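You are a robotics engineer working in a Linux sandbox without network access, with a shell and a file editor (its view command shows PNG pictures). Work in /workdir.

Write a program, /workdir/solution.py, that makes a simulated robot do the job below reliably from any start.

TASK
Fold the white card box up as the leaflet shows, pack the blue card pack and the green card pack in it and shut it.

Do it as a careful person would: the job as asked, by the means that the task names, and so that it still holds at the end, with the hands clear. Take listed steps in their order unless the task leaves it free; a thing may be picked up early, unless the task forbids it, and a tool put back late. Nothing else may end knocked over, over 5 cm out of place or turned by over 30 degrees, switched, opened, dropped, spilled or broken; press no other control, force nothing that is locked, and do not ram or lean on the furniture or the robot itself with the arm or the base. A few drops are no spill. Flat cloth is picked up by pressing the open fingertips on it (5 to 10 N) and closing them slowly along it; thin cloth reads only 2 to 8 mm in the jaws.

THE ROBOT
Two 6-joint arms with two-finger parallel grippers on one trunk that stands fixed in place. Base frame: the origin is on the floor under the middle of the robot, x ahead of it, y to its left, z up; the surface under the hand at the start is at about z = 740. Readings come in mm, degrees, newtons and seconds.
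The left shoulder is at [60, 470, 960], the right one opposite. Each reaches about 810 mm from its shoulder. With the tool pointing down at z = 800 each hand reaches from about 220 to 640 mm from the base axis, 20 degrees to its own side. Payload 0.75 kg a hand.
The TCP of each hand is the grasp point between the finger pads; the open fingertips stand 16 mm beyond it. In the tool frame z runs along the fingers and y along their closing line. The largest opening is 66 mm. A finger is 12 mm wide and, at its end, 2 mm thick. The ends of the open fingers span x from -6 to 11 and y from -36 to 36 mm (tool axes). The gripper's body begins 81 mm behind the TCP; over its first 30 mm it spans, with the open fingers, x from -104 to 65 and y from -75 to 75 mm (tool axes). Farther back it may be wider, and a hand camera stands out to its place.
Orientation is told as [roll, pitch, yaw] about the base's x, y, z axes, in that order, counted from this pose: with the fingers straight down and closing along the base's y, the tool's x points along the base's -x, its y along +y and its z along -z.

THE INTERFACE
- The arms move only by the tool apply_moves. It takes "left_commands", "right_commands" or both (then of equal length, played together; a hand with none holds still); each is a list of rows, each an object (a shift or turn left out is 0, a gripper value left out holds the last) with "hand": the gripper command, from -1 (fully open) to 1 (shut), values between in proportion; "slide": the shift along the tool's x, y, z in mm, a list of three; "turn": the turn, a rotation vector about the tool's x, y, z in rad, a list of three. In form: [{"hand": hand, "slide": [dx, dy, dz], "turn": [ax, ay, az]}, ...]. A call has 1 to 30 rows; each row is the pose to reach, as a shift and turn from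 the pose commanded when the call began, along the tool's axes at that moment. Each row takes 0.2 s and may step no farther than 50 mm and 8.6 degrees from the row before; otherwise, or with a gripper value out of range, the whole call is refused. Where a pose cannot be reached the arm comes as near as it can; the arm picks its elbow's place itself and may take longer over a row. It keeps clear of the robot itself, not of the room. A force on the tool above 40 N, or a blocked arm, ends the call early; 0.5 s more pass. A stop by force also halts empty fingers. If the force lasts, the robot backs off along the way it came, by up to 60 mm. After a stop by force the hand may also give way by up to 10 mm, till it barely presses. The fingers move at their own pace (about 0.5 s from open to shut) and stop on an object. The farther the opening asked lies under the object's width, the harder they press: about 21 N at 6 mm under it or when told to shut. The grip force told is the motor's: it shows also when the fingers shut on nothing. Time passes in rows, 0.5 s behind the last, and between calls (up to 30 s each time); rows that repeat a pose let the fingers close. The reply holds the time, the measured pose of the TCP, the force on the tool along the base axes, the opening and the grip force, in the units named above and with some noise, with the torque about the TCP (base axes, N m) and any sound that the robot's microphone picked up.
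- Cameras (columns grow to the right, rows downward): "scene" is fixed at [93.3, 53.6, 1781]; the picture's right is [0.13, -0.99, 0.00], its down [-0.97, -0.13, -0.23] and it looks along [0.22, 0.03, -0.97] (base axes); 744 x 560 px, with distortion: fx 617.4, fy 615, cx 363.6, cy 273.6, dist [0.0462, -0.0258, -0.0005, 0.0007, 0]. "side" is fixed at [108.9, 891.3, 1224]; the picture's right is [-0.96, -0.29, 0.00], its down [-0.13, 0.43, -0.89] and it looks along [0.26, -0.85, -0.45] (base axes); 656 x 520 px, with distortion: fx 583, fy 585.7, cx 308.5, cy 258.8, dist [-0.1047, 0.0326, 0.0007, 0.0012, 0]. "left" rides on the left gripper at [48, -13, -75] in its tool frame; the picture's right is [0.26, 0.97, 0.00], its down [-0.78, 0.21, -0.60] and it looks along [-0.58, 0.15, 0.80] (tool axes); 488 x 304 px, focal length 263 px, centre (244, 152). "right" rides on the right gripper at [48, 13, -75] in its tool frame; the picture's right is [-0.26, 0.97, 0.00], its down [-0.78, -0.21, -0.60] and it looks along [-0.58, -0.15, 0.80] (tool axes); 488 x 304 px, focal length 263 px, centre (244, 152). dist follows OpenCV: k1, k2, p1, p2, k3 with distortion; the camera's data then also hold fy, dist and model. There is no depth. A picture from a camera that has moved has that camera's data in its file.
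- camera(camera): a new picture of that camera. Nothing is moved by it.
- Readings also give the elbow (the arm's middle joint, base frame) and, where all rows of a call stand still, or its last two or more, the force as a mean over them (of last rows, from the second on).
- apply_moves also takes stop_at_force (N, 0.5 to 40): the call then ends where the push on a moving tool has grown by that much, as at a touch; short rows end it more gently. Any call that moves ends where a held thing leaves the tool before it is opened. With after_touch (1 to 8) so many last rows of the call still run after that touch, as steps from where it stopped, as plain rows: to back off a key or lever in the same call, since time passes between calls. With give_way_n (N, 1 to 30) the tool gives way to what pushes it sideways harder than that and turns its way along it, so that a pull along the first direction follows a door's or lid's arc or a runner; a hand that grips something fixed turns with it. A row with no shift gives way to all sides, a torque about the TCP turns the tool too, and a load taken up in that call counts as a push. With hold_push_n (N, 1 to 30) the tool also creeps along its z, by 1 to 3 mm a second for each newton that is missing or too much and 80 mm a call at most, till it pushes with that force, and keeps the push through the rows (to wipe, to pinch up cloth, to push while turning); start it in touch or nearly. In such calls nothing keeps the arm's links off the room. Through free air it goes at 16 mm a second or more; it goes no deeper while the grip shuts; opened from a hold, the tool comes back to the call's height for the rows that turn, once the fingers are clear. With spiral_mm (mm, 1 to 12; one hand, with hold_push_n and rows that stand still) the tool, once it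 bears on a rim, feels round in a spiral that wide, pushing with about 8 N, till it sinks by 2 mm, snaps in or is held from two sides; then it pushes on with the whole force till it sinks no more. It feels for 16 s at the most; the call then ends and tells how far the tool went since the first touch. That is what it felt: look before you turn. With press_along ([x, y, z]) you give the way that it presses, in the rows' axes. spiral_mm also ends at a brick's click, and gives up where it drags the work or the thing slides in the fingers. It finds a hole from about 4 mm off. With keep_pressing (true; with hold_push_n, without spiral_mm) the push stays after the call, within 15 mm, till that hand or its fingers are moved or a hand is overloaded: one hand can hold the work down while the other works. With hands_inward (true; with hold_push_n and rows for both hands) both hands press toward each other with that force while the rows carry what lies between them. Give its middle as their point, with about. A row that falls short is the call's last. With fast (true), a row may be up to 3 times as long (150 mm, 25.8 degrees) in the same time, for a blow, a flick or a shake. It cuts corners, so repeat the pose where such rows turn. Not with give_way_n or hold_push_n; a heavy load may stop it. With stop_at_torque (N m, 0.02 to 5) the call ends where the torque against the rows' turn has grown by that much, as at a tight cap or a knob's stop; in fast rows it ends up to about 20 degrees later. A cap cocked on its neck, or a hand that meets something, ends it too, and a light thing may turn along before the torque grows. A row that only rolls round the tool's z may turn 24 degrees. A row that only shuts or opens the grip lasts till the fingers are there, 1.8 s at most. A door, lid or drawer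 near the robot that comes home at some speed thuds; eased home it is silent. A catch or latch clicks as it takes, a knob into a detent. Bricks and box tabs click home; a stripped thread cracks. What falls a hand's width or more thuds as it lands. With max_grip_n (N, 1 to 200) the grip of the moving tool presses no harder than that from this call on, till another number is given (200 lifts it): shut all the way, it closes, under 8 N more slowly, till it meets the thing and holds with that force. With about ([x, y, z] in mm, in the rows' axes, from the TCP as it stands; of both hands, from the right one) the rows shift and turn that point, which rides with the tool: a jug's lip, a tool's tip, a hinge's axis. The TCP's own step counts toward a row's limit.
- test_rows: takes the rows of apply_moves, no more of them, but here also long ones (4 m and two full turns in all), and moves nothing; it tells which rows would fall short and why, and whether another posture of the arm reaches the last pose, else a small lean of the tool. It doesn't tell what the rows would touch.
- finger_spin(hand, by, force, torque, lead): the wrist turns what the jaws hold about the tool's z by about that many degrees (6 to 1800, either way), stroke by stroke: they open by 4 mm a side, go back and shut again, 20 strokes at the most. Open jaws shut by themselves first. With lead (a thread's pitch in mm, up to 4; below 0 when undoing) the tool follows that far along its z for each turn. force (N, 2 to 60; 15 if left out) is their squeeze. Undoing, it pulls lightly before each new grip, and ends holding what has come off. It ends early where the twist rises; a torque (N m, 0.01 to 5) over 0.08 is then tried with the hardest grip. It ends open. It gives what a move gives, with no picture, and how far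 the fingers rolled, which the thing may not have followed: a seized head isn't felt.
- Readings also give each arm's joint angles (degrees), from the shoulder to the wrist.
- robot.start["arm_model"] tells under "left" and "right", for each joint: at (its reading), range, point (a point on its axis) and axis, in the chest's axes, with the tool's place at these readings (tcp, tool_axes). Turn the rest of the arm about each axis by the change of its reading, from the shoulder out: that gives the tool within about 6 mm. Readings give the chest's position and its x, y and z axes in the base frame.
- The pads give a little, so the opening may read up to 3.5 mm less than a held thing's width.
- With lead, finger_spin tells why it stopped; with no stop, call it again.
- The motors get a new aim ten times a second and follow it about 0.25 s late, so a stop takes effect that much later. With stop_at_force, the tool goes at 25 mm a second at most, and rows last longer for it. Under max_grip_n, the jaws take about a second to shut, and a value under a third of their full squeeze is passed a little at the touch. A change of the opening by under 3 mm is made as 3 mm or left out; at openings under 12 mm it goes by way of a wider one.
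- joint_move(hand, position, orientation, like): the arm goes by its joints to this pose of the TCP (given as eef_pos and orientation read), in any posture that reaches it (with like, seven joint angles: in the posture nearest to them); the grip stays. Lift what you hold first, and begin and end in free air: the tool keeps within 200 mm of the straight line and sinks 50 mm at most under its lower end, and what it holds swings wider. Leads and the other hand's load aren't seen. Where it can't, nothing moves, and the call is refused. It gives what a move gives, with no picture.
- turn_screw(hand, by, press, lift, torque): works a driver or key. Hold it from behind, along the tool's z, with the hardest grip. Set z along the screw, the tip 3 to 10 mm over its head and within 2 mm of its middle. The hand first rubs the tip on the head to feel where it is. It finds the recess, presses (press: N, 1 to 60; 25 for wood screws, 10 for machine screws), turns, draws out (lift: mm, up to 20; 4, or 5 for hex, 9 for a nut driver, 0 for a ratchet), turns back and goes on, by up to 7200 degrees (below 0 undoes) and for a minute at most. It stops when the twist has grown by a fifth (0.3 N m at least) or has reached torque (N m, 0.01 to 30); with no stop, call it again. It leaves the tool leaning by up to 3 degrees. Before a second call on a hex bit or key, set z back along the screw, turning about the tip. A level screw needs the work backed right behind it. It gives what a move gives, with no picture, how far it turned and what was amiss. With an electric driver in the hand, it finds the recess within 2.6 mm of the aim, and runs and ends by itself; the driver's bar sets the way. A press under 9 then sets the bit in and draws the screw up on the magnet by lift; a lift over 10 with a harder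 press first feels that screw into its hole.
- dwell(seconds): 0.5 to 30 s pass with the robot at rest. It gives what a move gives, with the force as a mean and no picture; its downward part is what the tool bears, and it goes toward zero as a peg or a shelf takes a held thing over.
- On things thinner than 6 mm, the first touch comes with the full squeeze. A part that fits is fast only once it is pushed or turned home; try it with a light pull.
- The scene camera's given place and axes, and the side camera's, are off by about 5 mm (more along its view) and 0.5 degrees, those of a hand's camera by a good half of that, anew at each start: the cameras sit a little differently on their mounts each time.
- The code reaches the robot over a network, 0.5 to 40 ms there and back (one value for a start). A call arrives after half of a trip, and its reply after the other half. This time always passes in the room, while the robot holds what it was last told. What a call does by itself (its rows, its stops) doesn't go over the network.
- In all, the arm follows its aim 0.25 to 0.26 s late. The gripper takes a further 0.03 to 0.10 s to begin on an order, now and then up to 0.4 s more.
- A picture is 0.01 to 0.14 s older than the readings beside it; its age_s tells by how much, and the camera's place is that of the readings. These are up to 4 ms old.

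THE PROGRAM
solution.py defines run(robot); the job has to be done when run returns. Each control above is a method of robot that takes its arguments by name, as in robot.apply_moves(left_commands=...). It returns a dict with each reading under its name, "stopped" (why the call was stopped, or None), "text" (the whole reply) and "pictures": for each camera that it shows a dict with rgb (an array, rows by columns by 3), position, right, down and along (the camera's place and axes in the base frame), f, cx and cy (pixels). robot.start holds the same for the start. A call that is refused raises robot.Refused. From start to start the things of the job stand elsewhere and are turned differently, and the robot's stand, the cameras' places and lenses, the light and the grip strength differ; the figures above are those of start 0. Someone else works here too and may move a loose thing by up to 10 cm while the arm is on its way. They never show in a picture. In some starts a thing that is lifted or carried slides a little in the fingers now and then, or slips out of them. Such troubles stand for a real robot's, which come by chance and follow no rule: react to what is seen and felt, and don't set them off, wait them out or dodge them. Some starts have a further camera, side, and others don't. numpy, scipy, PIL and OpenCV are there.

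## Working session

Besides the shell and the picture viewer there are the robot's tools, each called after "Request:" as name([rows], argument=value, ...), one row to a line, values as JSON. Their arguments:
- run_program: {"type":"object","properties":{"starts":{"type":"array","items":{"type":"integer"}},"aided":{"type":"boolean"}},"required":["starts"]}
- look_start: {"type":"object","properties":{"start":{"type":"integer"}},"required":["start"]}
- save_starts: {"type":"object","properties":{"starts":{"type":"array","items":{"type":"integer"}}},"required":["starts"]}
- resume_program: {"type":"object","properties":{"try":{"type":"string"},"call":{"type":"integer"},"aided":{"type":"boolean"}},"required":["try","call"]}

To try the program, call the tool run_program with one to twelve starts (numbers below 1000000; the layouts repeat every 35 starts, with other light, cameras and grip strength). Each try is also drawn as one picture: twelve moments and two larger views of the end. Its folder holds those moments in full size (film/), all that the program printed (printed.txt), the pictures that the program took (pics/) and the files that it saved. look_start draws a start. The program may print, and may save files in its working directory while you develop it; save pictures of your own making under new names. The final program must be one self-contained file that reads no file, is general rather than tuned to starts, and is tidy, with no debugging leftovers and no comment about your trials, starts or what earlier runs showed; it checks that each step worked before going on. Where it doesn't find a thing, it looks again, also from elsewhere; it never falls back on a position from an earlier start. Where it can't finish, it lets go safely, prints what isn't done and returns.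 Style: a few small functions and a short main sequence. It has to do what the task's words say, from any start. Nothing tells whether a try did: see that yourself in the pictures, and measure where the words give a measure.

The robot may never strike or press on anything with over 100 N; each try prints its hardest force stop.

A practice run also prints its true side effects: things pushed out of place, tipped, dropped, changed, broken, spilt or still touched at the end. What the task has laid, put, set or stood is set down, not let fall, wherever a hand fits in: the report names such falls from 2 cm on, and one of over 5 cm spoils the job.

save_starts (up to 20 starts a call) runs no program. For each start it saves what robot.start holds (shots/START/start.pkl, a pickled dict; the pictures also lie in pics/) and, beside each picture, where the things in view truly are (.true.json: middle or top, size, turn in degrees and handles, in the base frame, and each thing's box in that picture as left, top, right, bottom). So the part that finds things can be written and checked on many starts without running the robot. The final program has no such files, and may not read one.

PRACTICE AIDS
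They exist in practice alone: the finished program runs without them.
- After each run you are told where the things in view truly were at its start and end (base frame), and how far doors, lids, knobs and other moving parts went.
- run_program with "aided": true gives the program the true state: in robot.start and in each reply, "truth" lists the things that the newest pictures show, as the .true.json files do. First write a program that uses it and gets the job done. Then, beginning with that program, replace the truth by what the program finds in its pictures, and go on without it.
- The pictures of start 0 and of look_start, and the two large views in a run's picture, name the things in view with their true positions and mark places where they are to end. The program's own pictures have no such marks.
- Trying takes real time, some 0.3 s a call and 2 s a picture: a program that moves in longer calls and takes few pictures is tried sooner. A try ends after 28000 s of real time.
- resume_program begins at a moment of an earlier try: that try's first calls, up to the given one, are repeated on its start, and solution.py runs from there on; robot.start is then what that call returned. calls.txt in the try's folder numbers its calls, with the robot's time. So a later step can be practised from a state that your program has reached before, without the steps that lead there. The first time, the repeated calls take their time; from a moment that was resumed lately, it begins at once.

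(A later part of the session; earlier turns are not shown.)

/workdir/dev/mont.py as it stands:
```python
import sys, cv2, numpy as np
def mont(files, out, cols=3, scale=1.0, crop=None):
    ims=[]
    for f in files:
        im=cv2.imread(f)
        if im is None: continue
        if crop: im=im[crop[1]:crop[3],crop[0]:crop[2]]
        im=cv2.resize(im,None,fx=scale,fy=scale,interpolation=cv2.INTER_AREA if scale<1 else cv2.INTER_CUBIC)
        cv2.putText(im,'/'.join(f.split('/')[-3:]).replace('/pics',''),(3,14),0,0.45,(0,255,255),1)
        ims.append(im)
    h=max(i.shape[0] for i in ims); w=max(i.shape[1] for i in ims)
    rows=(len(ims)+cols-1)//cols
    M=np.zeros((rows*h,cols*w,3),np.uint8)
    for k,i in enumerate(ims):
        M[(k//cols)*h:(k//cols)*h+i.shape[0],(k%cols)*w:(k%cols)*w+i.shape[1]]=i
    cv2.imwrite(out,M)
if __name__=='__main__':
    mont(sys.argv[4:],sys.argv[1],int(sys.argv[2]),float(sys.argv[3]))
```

View /workdir/tmp/m.png

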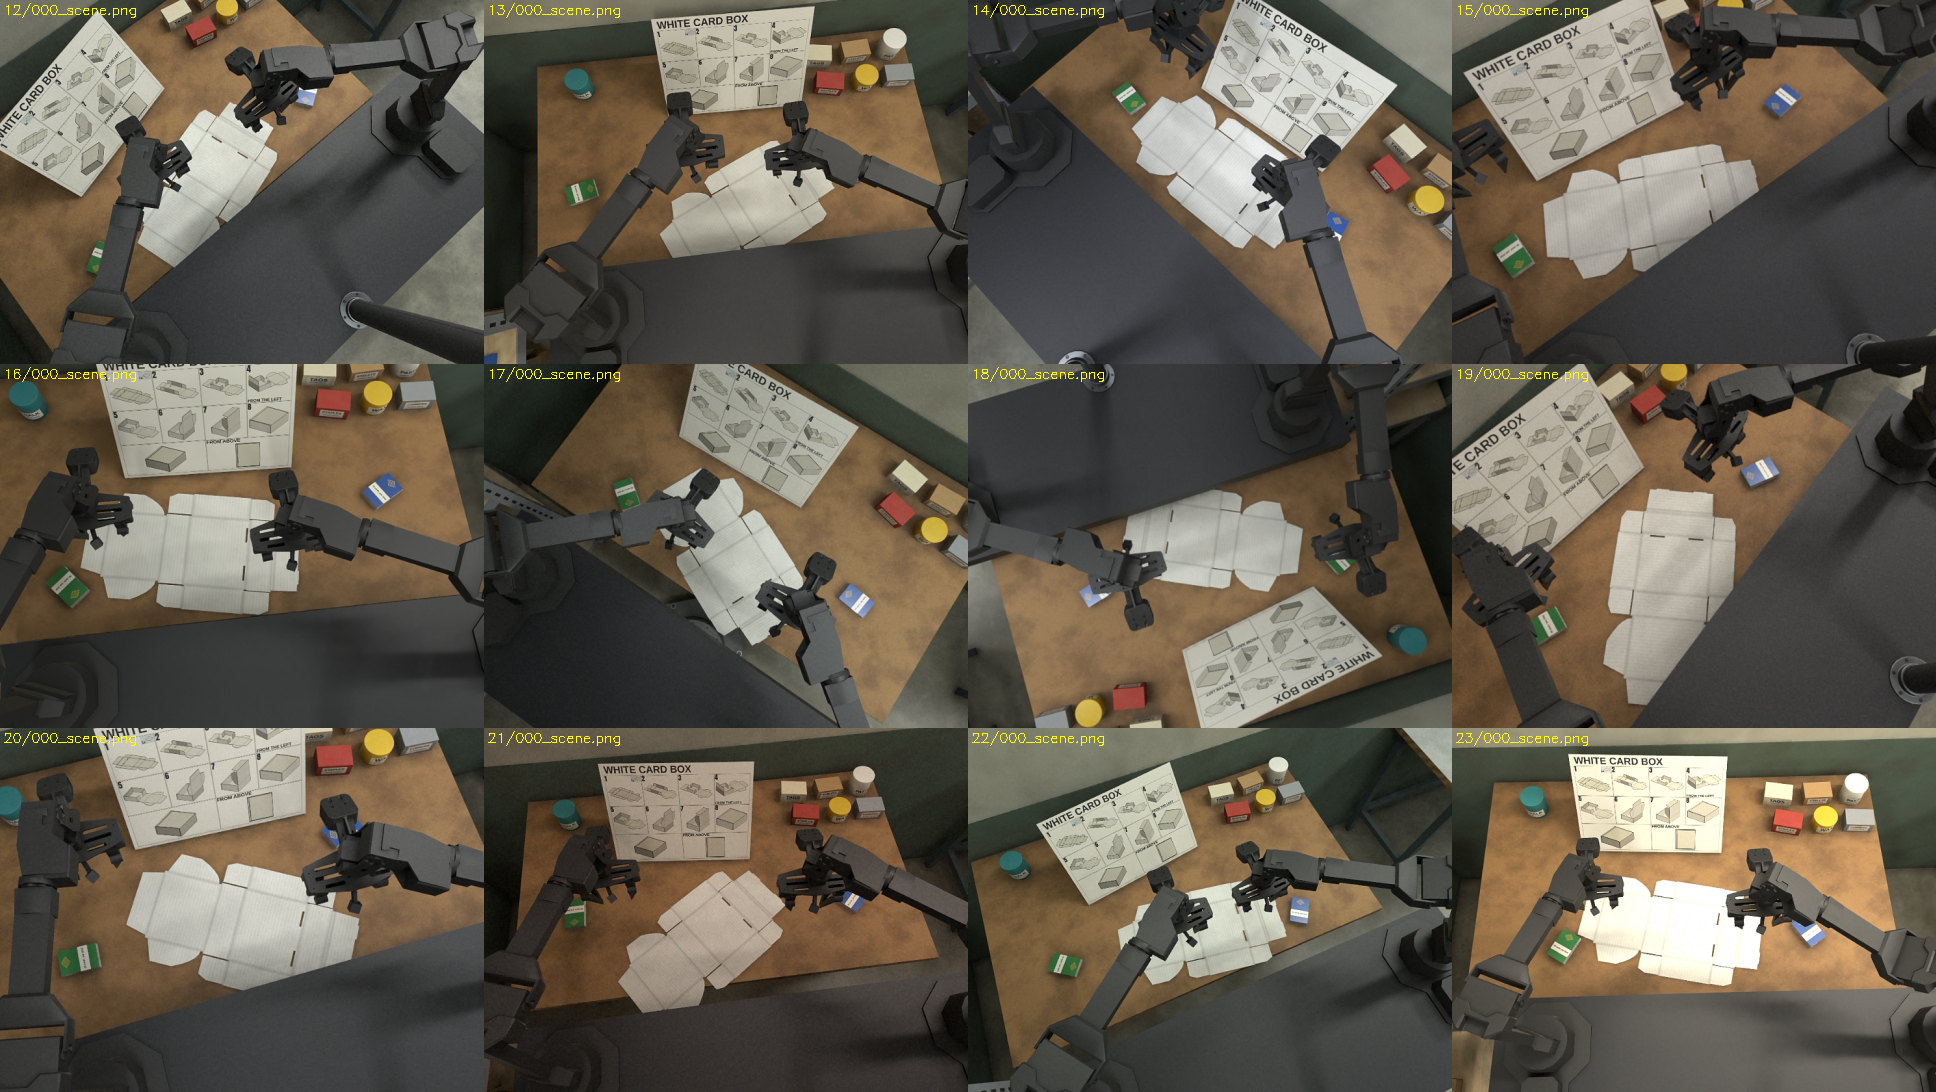

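View /workdir/tmp/m2.png

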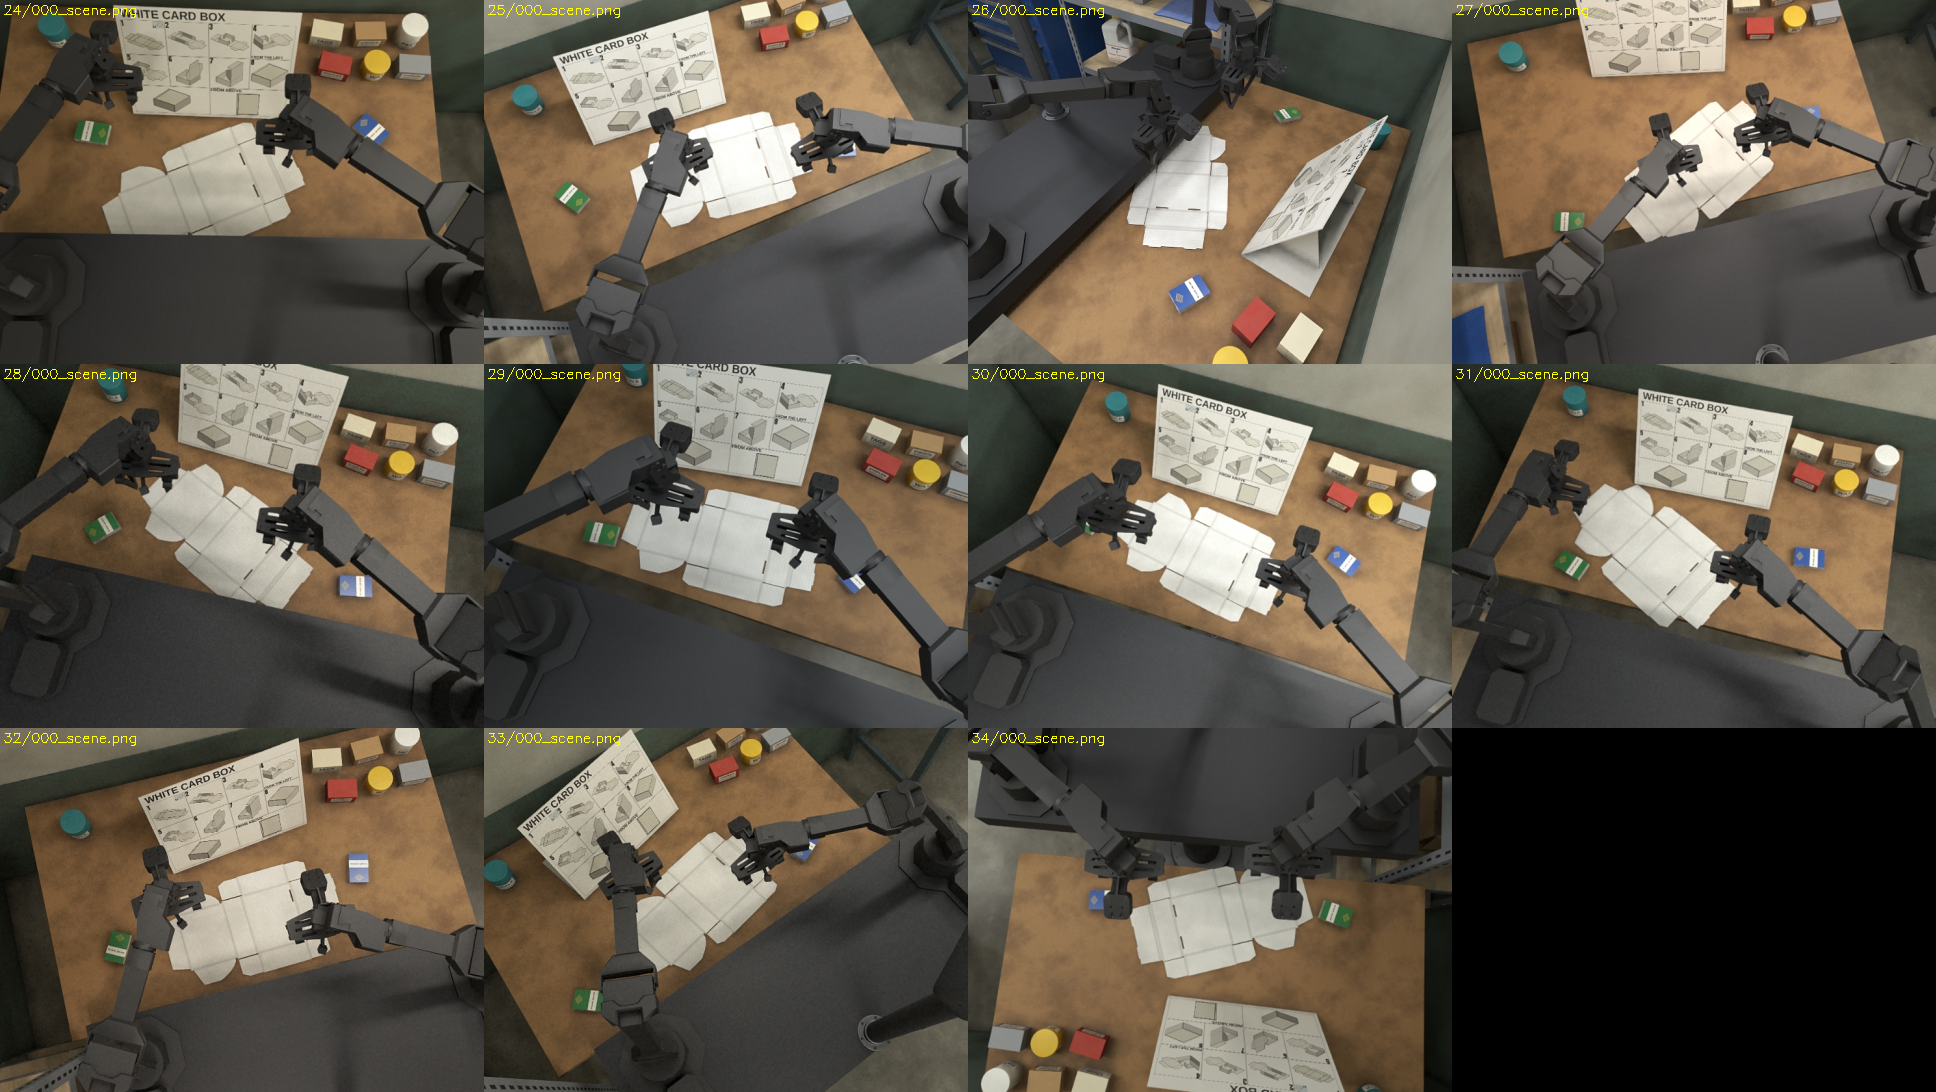

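```bash
cd /workdir; python3 - <<'E'
import json,glob,pickle,numpy as np
np.set_printoptions(suppress=True,precision=1)
from collections import defaultdict
D=defaultdict(lambda: defaultdict(list))
for s in range(35):
    th={}
    for f in glob.glob(f'shots/{s}/pics/*.true.json'):
        for t in json.load(open(f))['things']: th[t['name']]=t
    b=th['white card box']
    c=np.array(b['centre'])
    if 'white card box lid flap' in th and 'white card box inner wall' in th:
        d=np.array(th['white card box lid flap']['centre'])-th['white card box inner wall']['centre']
        a=np.arctan2(d[1],d[0])-np.pi/2
    else: continue
    R=np.array([[np.cos(a),-np.sin(a),0],[np.sin(a),np.cos(a),0],[0,0,1]])
    for k,t in th.items():
        if 'pack' in k: continue
        for key in ('centre','pivot','top'):
            if key in t: D[k][key].append(R.T@(np.array(t[key])-c))
        if 'handles' in t: D[k]['h'].append(R.T@(np.array(t['handles'][0])-c))
        if 'axis' in t: D[k]['axis'].append(R.T@(np.array(t['axis'])))
        if 'now' in t: D[k]['now'].append([t['now']]+t['shut_open'])
for k in sorted(D):
    print(k, {key:np.mean(v,0) for key,v in D[k].items()}, np.ptp(D[k]['now'],axis=0) if 'now' in D[k] else '')
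E
python3 - <<'E'
import cv2
im=cv2.imread('/workdir/shots/15/pics/000_scene.png')[0:290,0:370]
cv2.imwrite('/workdir/tmp/m.png',cv2.resize(im,None,fx=4,fy=4,interpolation=cv2.INTER_CUBIC))
E
python3 dev/mont.py tmp/m2.png 3 1.0 $(for i in 1 2 5 7 10 13; do echo shots/$i/pics/000_side.png; done)
```

```text
leaflet {'centre': array([295.5, 248.9, 132. ])} 
white card box {'centre': array([0., 0., 0.])} 
white card box back wall {'centre': array([ -0. , 103.2,   0. ]), 'pivot': array([ 0.1, 74.1,  0. ]), 'axis': array([1., 0., 0.]), 'now': array([ 0., 90.,  0.])} [0. 0. 0.]
white card box front wall {'centre': array([  -0. , -103.4,    0. ]), 'pivot': array([ -0. , -74.1,   0. ]), 'axis': array([-1., -0.,  0.]), 'now': array([ 0., 90.,  0.])} [0. 0. 0.]
white card box inner wall {'centre': array([  -0. , -167.6,    0. ]), 'pivot': array([  -0.1, -138.9,    0. ]), 'h': array([   0.1, -188.2,    0. ]), 'axis': array([-1., -0.,  0.]), 'now': array([ 0., 90.,  0.])} [0. 0. 0.]
white card box inside {'top': array([-0. ,  1.6,  2. ])} 
white card box left back ear {'centre': array([-115.5,  100. ,    0. ]), 'pivot': array([-116.3,   70.5,    0. ]), 'h': array([-104.1,  122.5,    0. ]), 'axis': array([1., 0., 0.]), 'now': array([ 0., 90.,  0.])} [0. 0. 0.]
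white card box left front ear {'centre': array([-115.5, -100.2,    0. ]), 'pivot': array([-116.3,  -70.7,    0. ]), 'h': array([-104.1, -122.7,    0. ]), 'axis': array([-1., -0.,  0.]), 'now': array([ 0., 90.,  0.])} [0. 0. 0.]
white card box left lid wing {'centre': array([-103.9,  204.5,    0. ]), 'pivot': array([-82. , 201.3,   0. ]), 'h': array([-124.1,  218.8,    0. ]), 'axis': array([-0.,  1.,  0.]), 'now': array([ 0., 90.,  0.])} [0. 0. 0.]
white card box left side {'centre': array([-115.6,    0.1,    0. ]), 'pivot': array([-86.4,   0. ,   0. ]), 'axis': array([0., 1., 0.]), 'now': array([ 0., 90.,  0.])} [0. 0. 0.]
white card box lid {'centre': array([ -0. , 201.3,   0. ]), 'pivot': array([  0. , 132.1,   0. ]), 'axis': array([1., 0., 0.]), 'now': array([ 0., 90.,  0.])} [0. 0. 0.]
white card box lid flap {'centre': array([ -0. , 294.6,   0. ]), 'pivot': array([  0.1, 270.1,   0. ]), 'h': array([  0.1, 312.1,   0. ]), 'axis': array([1., 0., 0.]), 'now': array([ 0., 90.,  0.])} [0. 0. 0.]
white card box right back ear {'centre': array([115.5, 100.2,   0. ]), 'pivot': array([116.2,  70.6,   0. ]), 'h': array([111.3, 122.7,   0. ]), 'axis': array([1., 0., 0.]), 'now': array([ 0., 90.,  0.])} [0. 0. 0.]
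white card box right front ear {'centre': array([ 115.4, -100.2,    0. ]), 'pivot': array([116.3, -70.7,   0. ]), 'h': array([ 111.2, -122.7,    0. ]), 'axis': array([-1., -0.,  0.]), 'now': array([ 0., 90.,  0.])} [0. 0. 0.]
white card box right lid wing {'centre': array([103.9, 204.7,   0. ]), 'pivot': array([ 81.9, 201.4,   0. ]), 'h': array([124. , 218.9,   0. ]), 'axis': array([ 0., -1.,  0.]), 'now': array([ 0., 90.,  0.])} [0. 0. 0.]
white card box right side {'centre': array([115.7,  -0.1,   0. ]), 'pivot': array([86.4,  0. ,  0. ]), 'axis': array([-0., -1.,  0.]), 'now': array([ 0., 90.,  0.])} [0. 0. 0.]
white card box wall top {'centre': array([  -0. , -135.7,    0. ]), 'pivot': array([  -0. , -132.1,    0. ]), 'axis': array([-1., -0.,  0.]), 'now': array([ 0., 90.,  0.])} [0. 0. 0.]
```

View /workdir/tmp/m.png

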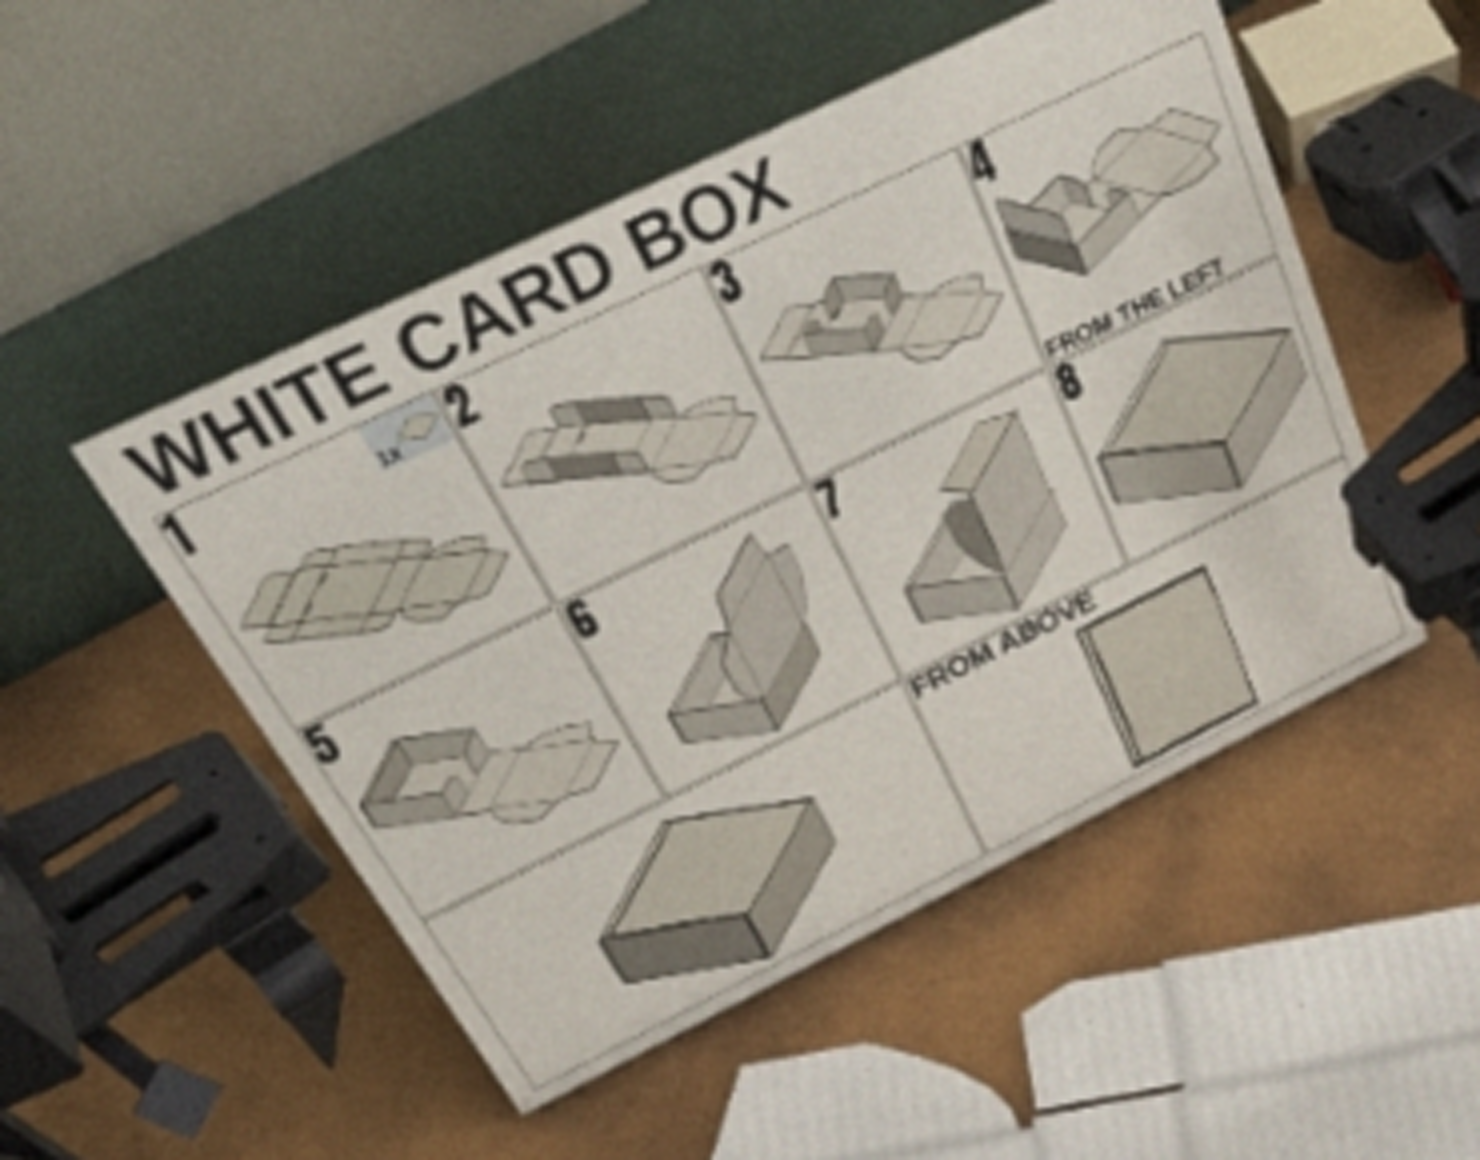

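View /workdir/tmp/m2.png

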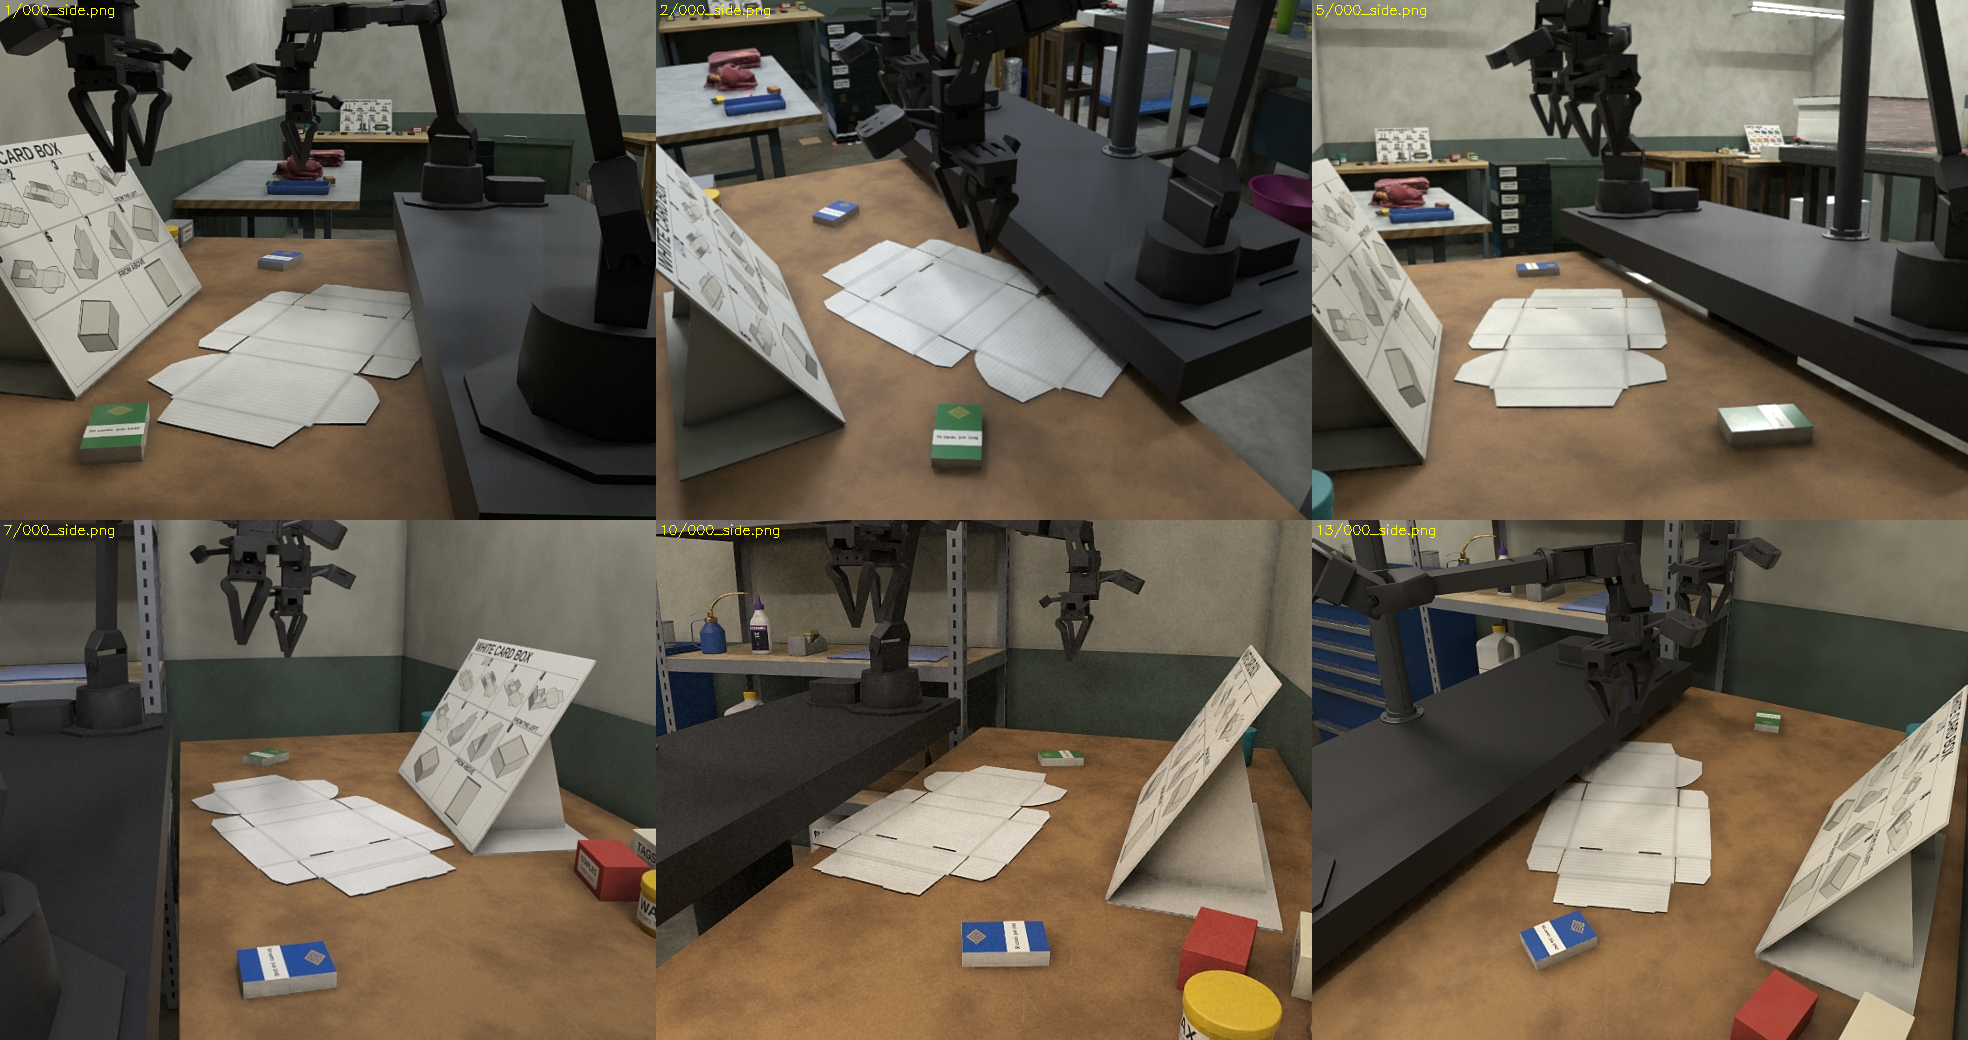

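```bash
cd /workdir; cat > dev/lib0.py <<'E'
import numpy as np, cv2, time, pickle, os
from scipy.spatial.transform import Rotation as Rot
np.set_printoptions(suppress=True, precision=1, linewidth=200)
DOWN = np.diag([-1.0, 1.0, -1.0])
def rpy(r=0, p=0, y=0):
    return Rot.from_euler('xyz', [r, p, y], degrees=True).as_matrix() @ DOWN
class Arms:
    def __init__(s, robot):
        s.robot = robot; s.r = robot.start
        s.cmd = {h: s.pose(h) for h in ('left', 'right')}
        if robot.start['t'] == 0:
            for h in s.cmd: s.cmd[h] = (s.cmd[h][0], rpy())
    def pose(s, h):
        return np.array(s.r[h + '_eef_pos'], float), rpy(*s.r[h + '_orientation'])
    def go(s, step=40, settle=0, grip={}, **kw):
        tg = {h: kw.pop(h) for h in ('left', 'right') if h in kw}
        n = 1
        for h, (p, R) in tg.items():
            p0, R0 = s.cmd[h]
            n = max(n, np.linalg.norm(np.array(p) - p0) / step, np.degrees(Rot.from_matrix(R0.T @ R).magnitude()) / 8)
        n = int(np.ceil(n))
        for h, (p, R) in tg.items():
            p0, R0 = s.cmd[h]
            d = R0.T @ (np.array(p) - p0); w = Rot.from_matrix(R0.T @ R).as_rotvec()
            rows = [dict(slide=list(d * min(1, (i + 1) / n)), turn=list(w * min(1, (i + 1) / n))) for i in range(n + settle)]
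            if h in grip:
                for r in rows: r['hand'] = grip[h]
            kw[h + '_commands'] = rows
            s.cmd[h] = (np.array(p, float), R)
        s.r = s.robot.apply_moves(**kw)
        return s.r
E
cat dev/lib0.py > solution.py; cat >> solution.py <<'E'
def run(robot):
    print(os.getcwd(), [a for a in dir(robot) if not a.startswith('_')])
    A = Arms(robot)
    print(robot.start.get('truth'))
    t=time.time()
    r = A.go(left=([330, 480, 1050], rpy()), right=([330, -400, 1050], rpy()))
    print(time.time()-t, r['text'], r.keys(), r['pictures'].keys(), len(r.get('truth',[])))
    t=time.time()
    r = robot.camera(camera='scene')
    print(time.time()-t, r['text'], r.keys(), r['pictures'].keys(), r.get('truth'))
    r = A.go(right=([330, -100, 900], rpy(0,0,90)))
    print(r['text'])
    robot.camera(camera='right'); robot.camera(camera='side')
    r = A.go(right=([330, -100, 900], rpy(0,0,90)), settle=4, grip={'right':1})
    print(r['text'])
    robot.camera(camera='right'); robot.camera(camera='side')
    r = A.go(left=([330, 150, 900], rpy(0,-50,-90)))
    print(r['text'])
    robot.camera(camera='left')
    r = A.go(right=([330, -30, 880], rpy(0,0,0)))
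    print(r['text'])
    robot.camera(camera='left')
    r = A.go(right=([330, -30, 880], rpy(0,0,90)))
    print(r['text'])
    robot.camera(camera='left')
    r = A.go(right=([330, -30, 880], rpy(0,0,90)), settle=4, grip={'right':-1})
    print(r['text'])
    robot.camera(camera='left'); robot.camera(camera='side'); robot.camera(camera='scene')
    r = A.go(right=([330, -300, 1000], rpy(0,0,90)))
    r = A.go(left=([420, 200, 960], rpy(0,-20,0)))
    robot.camera(camera='left')
    print(robot.test_rows(left_commands=[dict(slide=[-400,0,0])]))
E
```

```text
(no output)
```

Request:
run_program(starts=[0], aided=true)

```text
start 0: the program ran to its end; ended at 23 s after 22 calls; force stops 0; side effects: none; picture: runs/003_start0/film.png
truly, at the start (base frame, mm): white card box middle [316.0, 9.0, 741.0], turned -10.0 degrees; blue card pack middle [341.0, -277.0, 748.0], turned 79.0 degrees; white card box inside top [316.0, 11.0, 743.0], turned -10.0 degrees; green card pack middle [415.0, 431.0, 748.0], turned -54.0 degrees; white card box wall top middle [293.0, -125.0, 741.0], turned to -0.0 degrees (shut 90.0, open 0.0); white card box front wall middle [298.0, -93.0, 741.0], turned to -0.0 degrees (shut 90.0, open 0.0); white card box inner wall middle [288.0, -156.0, 741.0], turned to -0.0 degrees (shut 90.0, open 0.0); white card box right front ear middle [413.0, -109.0, 741.0], turned to -0.0 degrees (shut 90.0, open 0.0); white card box lid middle [349.0, 208.0, 741.0], turned to -0.0 degrees (shut 90.0, open 0.0); white card box right side middle [430.0, -10.0, 741.0], turned to -0.0 degrees (shut 90.0, open 0.0); white card box back wall middle [333.0, 111.0, 741.0], turned to -0.0 degrees (shut 90.0, open 0.0); white card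 box left front ear middle [185.0, -70.0, 741.0], turned to -0.0 degrees (shut 90.0, open 0.0); white card box right lid wing middle [452.0, 194.0, 741.0], turned to 0.0 degrees (shut 90.0, open 0.0); white card box lid flap middle [365.0, 300.0, 741.0], turned to 0.0 degrees (shut 90.0, open 0.0); white card box left lid wing middle [247.0, 228.0, 741.0], turned to 0.0 degrees (shut 90.0, open 0.0); white card box right back ear middle [446.0, 89.0, 741.0], turned to 0.0 degrees (shut 90.0, open 0.0)
truly, at the end (base frame, mm): white card box middle [316.0, 9.0, 741.0], turned -10.0 degrees; blue card pack middle [341.0, -277.0, 748.0], turned 79.0 degrees; white card box inside top [316.0, 11.0, 743.0], turned -10.0 degrees; green card pack middle [415.0, 431.0, 748.0], turned -54.0 degrees; white card box right lid wing middle [452.0, 194.0, 741.0], turned to 0.0 degrees (shut 90.0, open 0.0); white card box lid middle [349.0, 208.0, 741.0], turned to -0.0 degrees (shut 90.0, open 0.0); leaflet middle [614.0, 183.0, 873.0], turned -92.0 degrees; white card box lid flap middle [365.0, 300.0, 741.0], turned to 0.0 degrees (shut 90.0, open 0.0); white card box right back ear middle [446.0, 89.0, 741.0], turned to 0.0 degrees (shut 90.0, open 0.0); white card box back wall middle [333.0, 111.0, 741.0], turned to -0.0 degrees (shut 90.0, open 0.0); white card box left lid wing middle [247.0, 228.0, 741.0], turned to 0.0 degrees (shut 90.0, open 0.0); white card box inner wall middle [288.0, -156.0, 741.0], turned to -0.0 degrees (shut 90.0, open 0.0); white card box left back ear middle [218.0, 127.0, 741.0], turned to 0.0 degrees (shut 90.0, open 0.0); white card box right side middle [430.0, -10.0, 741.0], turned to -0.0 degrees (shut 90.0, open 0.0); white card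 box wall top middle [293.0, -125.0, 741.0], turned to -0.0 degrees (shut 90.0, open 0.0); white card box right front ear middle [413.0, -109.0, 741.0], turned to -0.0 degrees (shut 90.0, open 0.0)
truly, parts that move: white card box wall top turns from 90 (shut) to 0 (open) degrees: -0 at the start, -0 to -0 on the way, -0 at the end; white card box front wall turns from 90 (shut) to 0 (open) degrees: -0 at the start, -0 to -0 on the way, -0 at the end; white card box inner wall turns from 90 (shut) to 0 (open) degrees: -0 at the start, -0 to -0 on the way, -0 at the end; white card box right front ear turns from 90 (shut) to 0 (open) degrees: -0 at the start, -0 to -0 on the way, -0 at the end; white card box lid turns from 90 (shut) to 0 (open) degrees: -0 at the start, -0 to -0 on the way, -0 at the end; white card box right side turns from 90 (shut) to 0 (open) degrees: -0 at the start, -0 to -0 on the way, -0 at the end; white card box back wall turns from 90 (shut) to 0 (open) degrees: -0 at the start, -0 to -0 on the way, -0 at the end; white card box left front ear turns from 90 (shut) to 0 (open) degrees: -0 at the start, -0 to -0 on the way, -0 at the end
.0]}, {'name': 'white card box right lid wing', 'centre': [452.0, 194.0, 741.0], 'handles': [[474.0, 204.0, 741.0]], 'moves': 'turns', 'axis': [-0.17, -0.99, 0.0], 'pivot': [430.0, 194.0, 741.0], 'now': 0.0, 'shut_open': [90.0, 0.0]}, {'name': 'white card box lid', 'centre': [349.0, 208.0, 741.0], 'moves': 'turns', 'axis': [0.99, -0.17, 0.0], 'pivot': [338.0, 139.0, 741.0], 'now': -0.0, 'shut_open': [90.0, 0.0]}, {'name': 'leaflet', 'centre': [614.0, 183.0, 873.0], 'size': [420.0, 193.0, 265.0], 'yaw': -92.0, 'tilt': 0, 'foot_top_z': [740.0, 1005.0]}, {'name': 'white card box lid flap', 'centre': [365.0, 300.0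, 741.0], 'handles': [[368.0, 317.0, 741.0]], 'moves': 'turns', 'axis': [0.99, -0.17, 0.0], 'pivot': [361.0, 276.0, 741.0], 'now': 0.0, 'shut_open': [90.0, 0.0]}, {'name': 'white card box right back ear', 'centre': [446.0, 89.0, 741.0], 'handles': [[446.0, 112.0, 741.0]], 'moves': 'turns', 'axis': [0.99, -0.17, 0.0], 'pivot': [442.0, 59.0, 741.0], 'now': 0.0, 'shut_open': [90.0, 0.0]}, {'name': 'white card box back wall', 'centre': [333.0, 111.0, 741.0], 'moves': 'turns', 'axis': [0.99, -0.17, 0.0], 'pivot': [328.0, 82.0, 741.0], 'now': -0.0, 'shut_open': [90.0, 0.0]}, {'name': 'white card box left lid wing', 'centre': [247.0, 228.0, 741.0], 'handles': [[230.0, 246.0, 741.0]], 'moves': 'turns', 'axis': [0.17, 0.99, 0.0], 'pivot': [268.0, 221.0, 741.0], 'now': 0.0, 'shut_open': [90.0, 0.0]}, {'name': 'white card box inner wall', 'centre': [288.0, -156.0, 741.0], 'handles': [[284.0, -176.0, 741.0]], 'moves': 'turns', 'axis': [-0.99, 0.17, 0.0], 'pivot': [292.0, -128.0, 741.0], 'now': -0.0, 'shut_open': [90.0, 0.0]}, {'name': 'white card box left back ear', 'centre': [218.0, 127.0, 741.0], 'handles': [[233.0, 148.0, 741.0]], 'moves': 'turns', 'axis': [0.99, -0.17, 0.0], 'pivot': [213.0, 98.0, 741.0], 'now': 0.0, 'shut_open': [90.0, 0.0]}, {'name': 'white card box right side', 'centre': [430.0, -10.0, 741.0], 'moves': 'turns', 'axis': [-0.17, -0.99, 0.0], 'pivot': [401.0, -5.0, 741.0], 'now': -0.0, 'shut_open': [90.0, 0.0]}, {'name': 'white card box wall top', 'centre': [293.0, -125.0, 741.0], 'moves': 'turns', 'axis': [-0.99, 0.17, 0.0], 'pivot': [294.0, -121.0, 741.0], 'now': -0.0, 'shut_open': [90.0, 0.0]}, {'name': 'white card box right front ear', 'centre': [413.0, -109.0, 741.0], 'handles': [[405.0, -130.0, 741.0]], 'moves': 'turns', 'axis': [-0.99, 0.17, 0.0], 'pivot':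 [418.0, -80.0, 741.0], 'now': -0.0, 'shut_open': [90.0, 0.0]}], 'pictures': {}}
```

```bash
cd /workdir; ls runs/003_start0 runs/003_start0/*/; cut -c1-260 runs/003_start0/printed.txt | grep -v -E "moment|elbow|chest|gripper_force" | head -75; cat runs/003_start0/calls.txt | cut -c1-150 | head -8; python3 dev/mont.py tmp/m.png 3 1.3 runs/003_start0/pics/*[1-9]_right.png runs/003_start0/pics/*_left.png
```

```text
runs/003_start0:
calls.txt
film
film.png
pics
printed.txt
solution.py

runs/003_start0/film/:
00_0s.png
01_2s.png
02_2s.png
03_10s.png
04_10s.png
05_16s.png
06_16s.png
07_18s.png
08_18s.png
09_23s.png
10_23s.png
11_23s.png

runs/003_start0/pics/:
000_left.json
000_left.png
000_right.json
000_right.png
000_scene.json
000_scene.png
000_side.json
000_side.png
002_scene.json
002_scene.png
004_right.json
004_right.png
005_side.json
005_side.png
007_right.json
007_right.png
008_side.json
008_side.png
011_left.json
011_left.png
013_left.json
013_left.png
016_left.json
016_left.png
018_left.json
018_left.png
019_side.json
019_side.png
020_scene.json
020_scene.png
024_left.json
024_left.png
/workdir/runs/003_start0 ['Refused', 'start']
[{'name': 'white card box', 'centre': [316.0, 9.0, 741.0], 'size': [173.0, 148.0, 3.0], 'yaw': -10.0, 'tilt': 0, 'foot_top_z': [740.0, 743.0]}, {'name': 'blue card pack', 'centre': [341.0, -277.0, 748.0], 'size': [85.0, 55.0, 17.0], 'yaw': 79.0, 'tilt': 0, 'fo
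1.3956472873687744 t: 2.2
left_eef_pos: [331.8, 478.6, 1050.8]
left_orientation: [-0.2, 0.8, 0.1]
left_contact_force: [2.5, -0.2, 0.3]
left_width: 66.1
left_joint angles: [-1.9, -15.9, 0.0, 108.6, 0.1, 88.1, -1.9]
right_eef_pos: [334.7, -398.0, 1052.8]
right_orientation: [0.1, 0.5, 0.2]
right_contact_force: [3.7, 0.6, 1.5]
right_width: 66.1
right_joint angles: [14.5, -13.9, 0.0, 106.3, 0.2, 88.0, 14.3]
left joints allow a turn about the tool's z of: [170.0, -170.0]
right joints allow a turn about the tool's z of: [160.0, -190.0]
0.7526497840881348 taken dict_keys(['stopped', 'text', 'taken', 'truth', 'pictures']) dict_keys(['scene']) [{'name': 'white card box', 'centre': [316.0, 9.0, 741.0], 'size': [173.0, 148.0, 3.0], 'yaw': -10.0, 'tilt': 0, 'foot_top_z': [740.0, 743.0]}, {'name': 
t: 5.1
left_eef_pos: [331.6, 478.9, 1050.8]
left_orientation: [-0.2, 0.9, 0.0]
left_contact_force: [2.4, 0.0, 0.5]
left_width: 66.1
left_joint angles: [-2.0, -15.9, 0.0, 108.6, 0.1, 88.2, -2.0]
right_eef_pos: [327.6, -104.5, 901.8]
right_orientation: [0.7, 0.8, 89.8]
right_contact_force: [-2.5, -2.9, 0.0]
right_width: 66.1
right_joint angles: [53.8, 24.1, 0.0, 87.0, 0.0, 70.0, -36.1]
right joints allow a turn about the tool's z of: [210.0, -130.0]
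t: 7.1
left_eef_pos: [331.6, 478.9, 1050.8]
left_orientation: [-0.2, 0.9, 0.0]
left_contact_force: [2.5, 0.2, -0.2]
left_mean force: [2.45, -0.23, -0.04]
left_width: 66.1
left_joint angles: [-2.0, -15.9, 0.0, 108.6, 0.1, 88.2, -2.0]
right_eef_pos: [328.4, -103.7, 901.5]
right_orientation: [0.6, 0.8, 90.4]
right_contact_force: [-1.6, -2.2, -0.7]
right_mean force: [-1.96, -2.37, 0.21]
right_width: 0.0
right_joint angles: [53.8, 24.3, 0.0, 86.8, 0.0, 69.9, -36.7]
right joints allow a turn about the tool's z of: [210.0, -130.0]
t: 10.3
left_eef_pos: [327.7, 153.7, 900.4]
left_orientation: [-0.3, -49.3, -89.7]
left_contact_force: [-1.9, 1.1, 0.7]
left_width: 66.1
left_joint angles: [31.6, 9.2, 0.0, 126.9, 75.4, 41.9, -117.3]
right_eef_pos: [328.4, -103.7, 901.5]
right_orientation: [0.6, 0.7, 90.4]
right_contact_force: [-1.7, -2.4, 0.1]
right_width: 0.0
right_joint angles: [53.8, 24.3, 0.0, 86.8, 0.0, 69.9, -36.7]
left joints allow a turn about the tool's z of: [50.0, -290.0]
t: 13.3
left_eef_pos: [328.1, 153.0, 899.9]
left_orientation: [-0.5, -49.4, -89.4]
left_contact_force: [-2.0, 1.4, 0.8]
left_width: 66.1
left_joint angles: [31.6, 9.3, 0.0, 126.8, 75.7, 41.9, -117.4]
right_eef_pos: [327.8, -34.4, 880.4]
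right_orientation: [-0.9, 0.6, 0.5]
right_contact_force: [-3.0, -4.4, -0.5]
right_width: 0.0
right_joint angles: [58.4, 36.7, 0.0, 69.7, 0.1, 74.6, 57.9]
right joints allow a turn about the tool's z of: [110.0, -230.0]
t: 16.2
left_eef_pos: [328.1, 153.0, 899.9]
left_orientation: [-0.5, -49.4, -89.4]
left_contact_force: [-2.5, 1.5, 0.7]
left_width: 66.1
left_joint angles: [31.6, 9.3, 0.0, 126.8, 75.7, 41.9, -117.4]
right_eef_pos: [328.5, -32.1, 880.2]
right_orientation: [0.6, 0.7, 90.1]
right_contact_force: [-1.3, -2.1, -0.1]
1 2.2 s apply_moves
2 2.2 s camera
3 5.1 s apply_moves
4 5.2 s camera
5 5.2 s camera
6 7.1 s apply_moves
7 7.2 s camera
8 7.2 s camera
```

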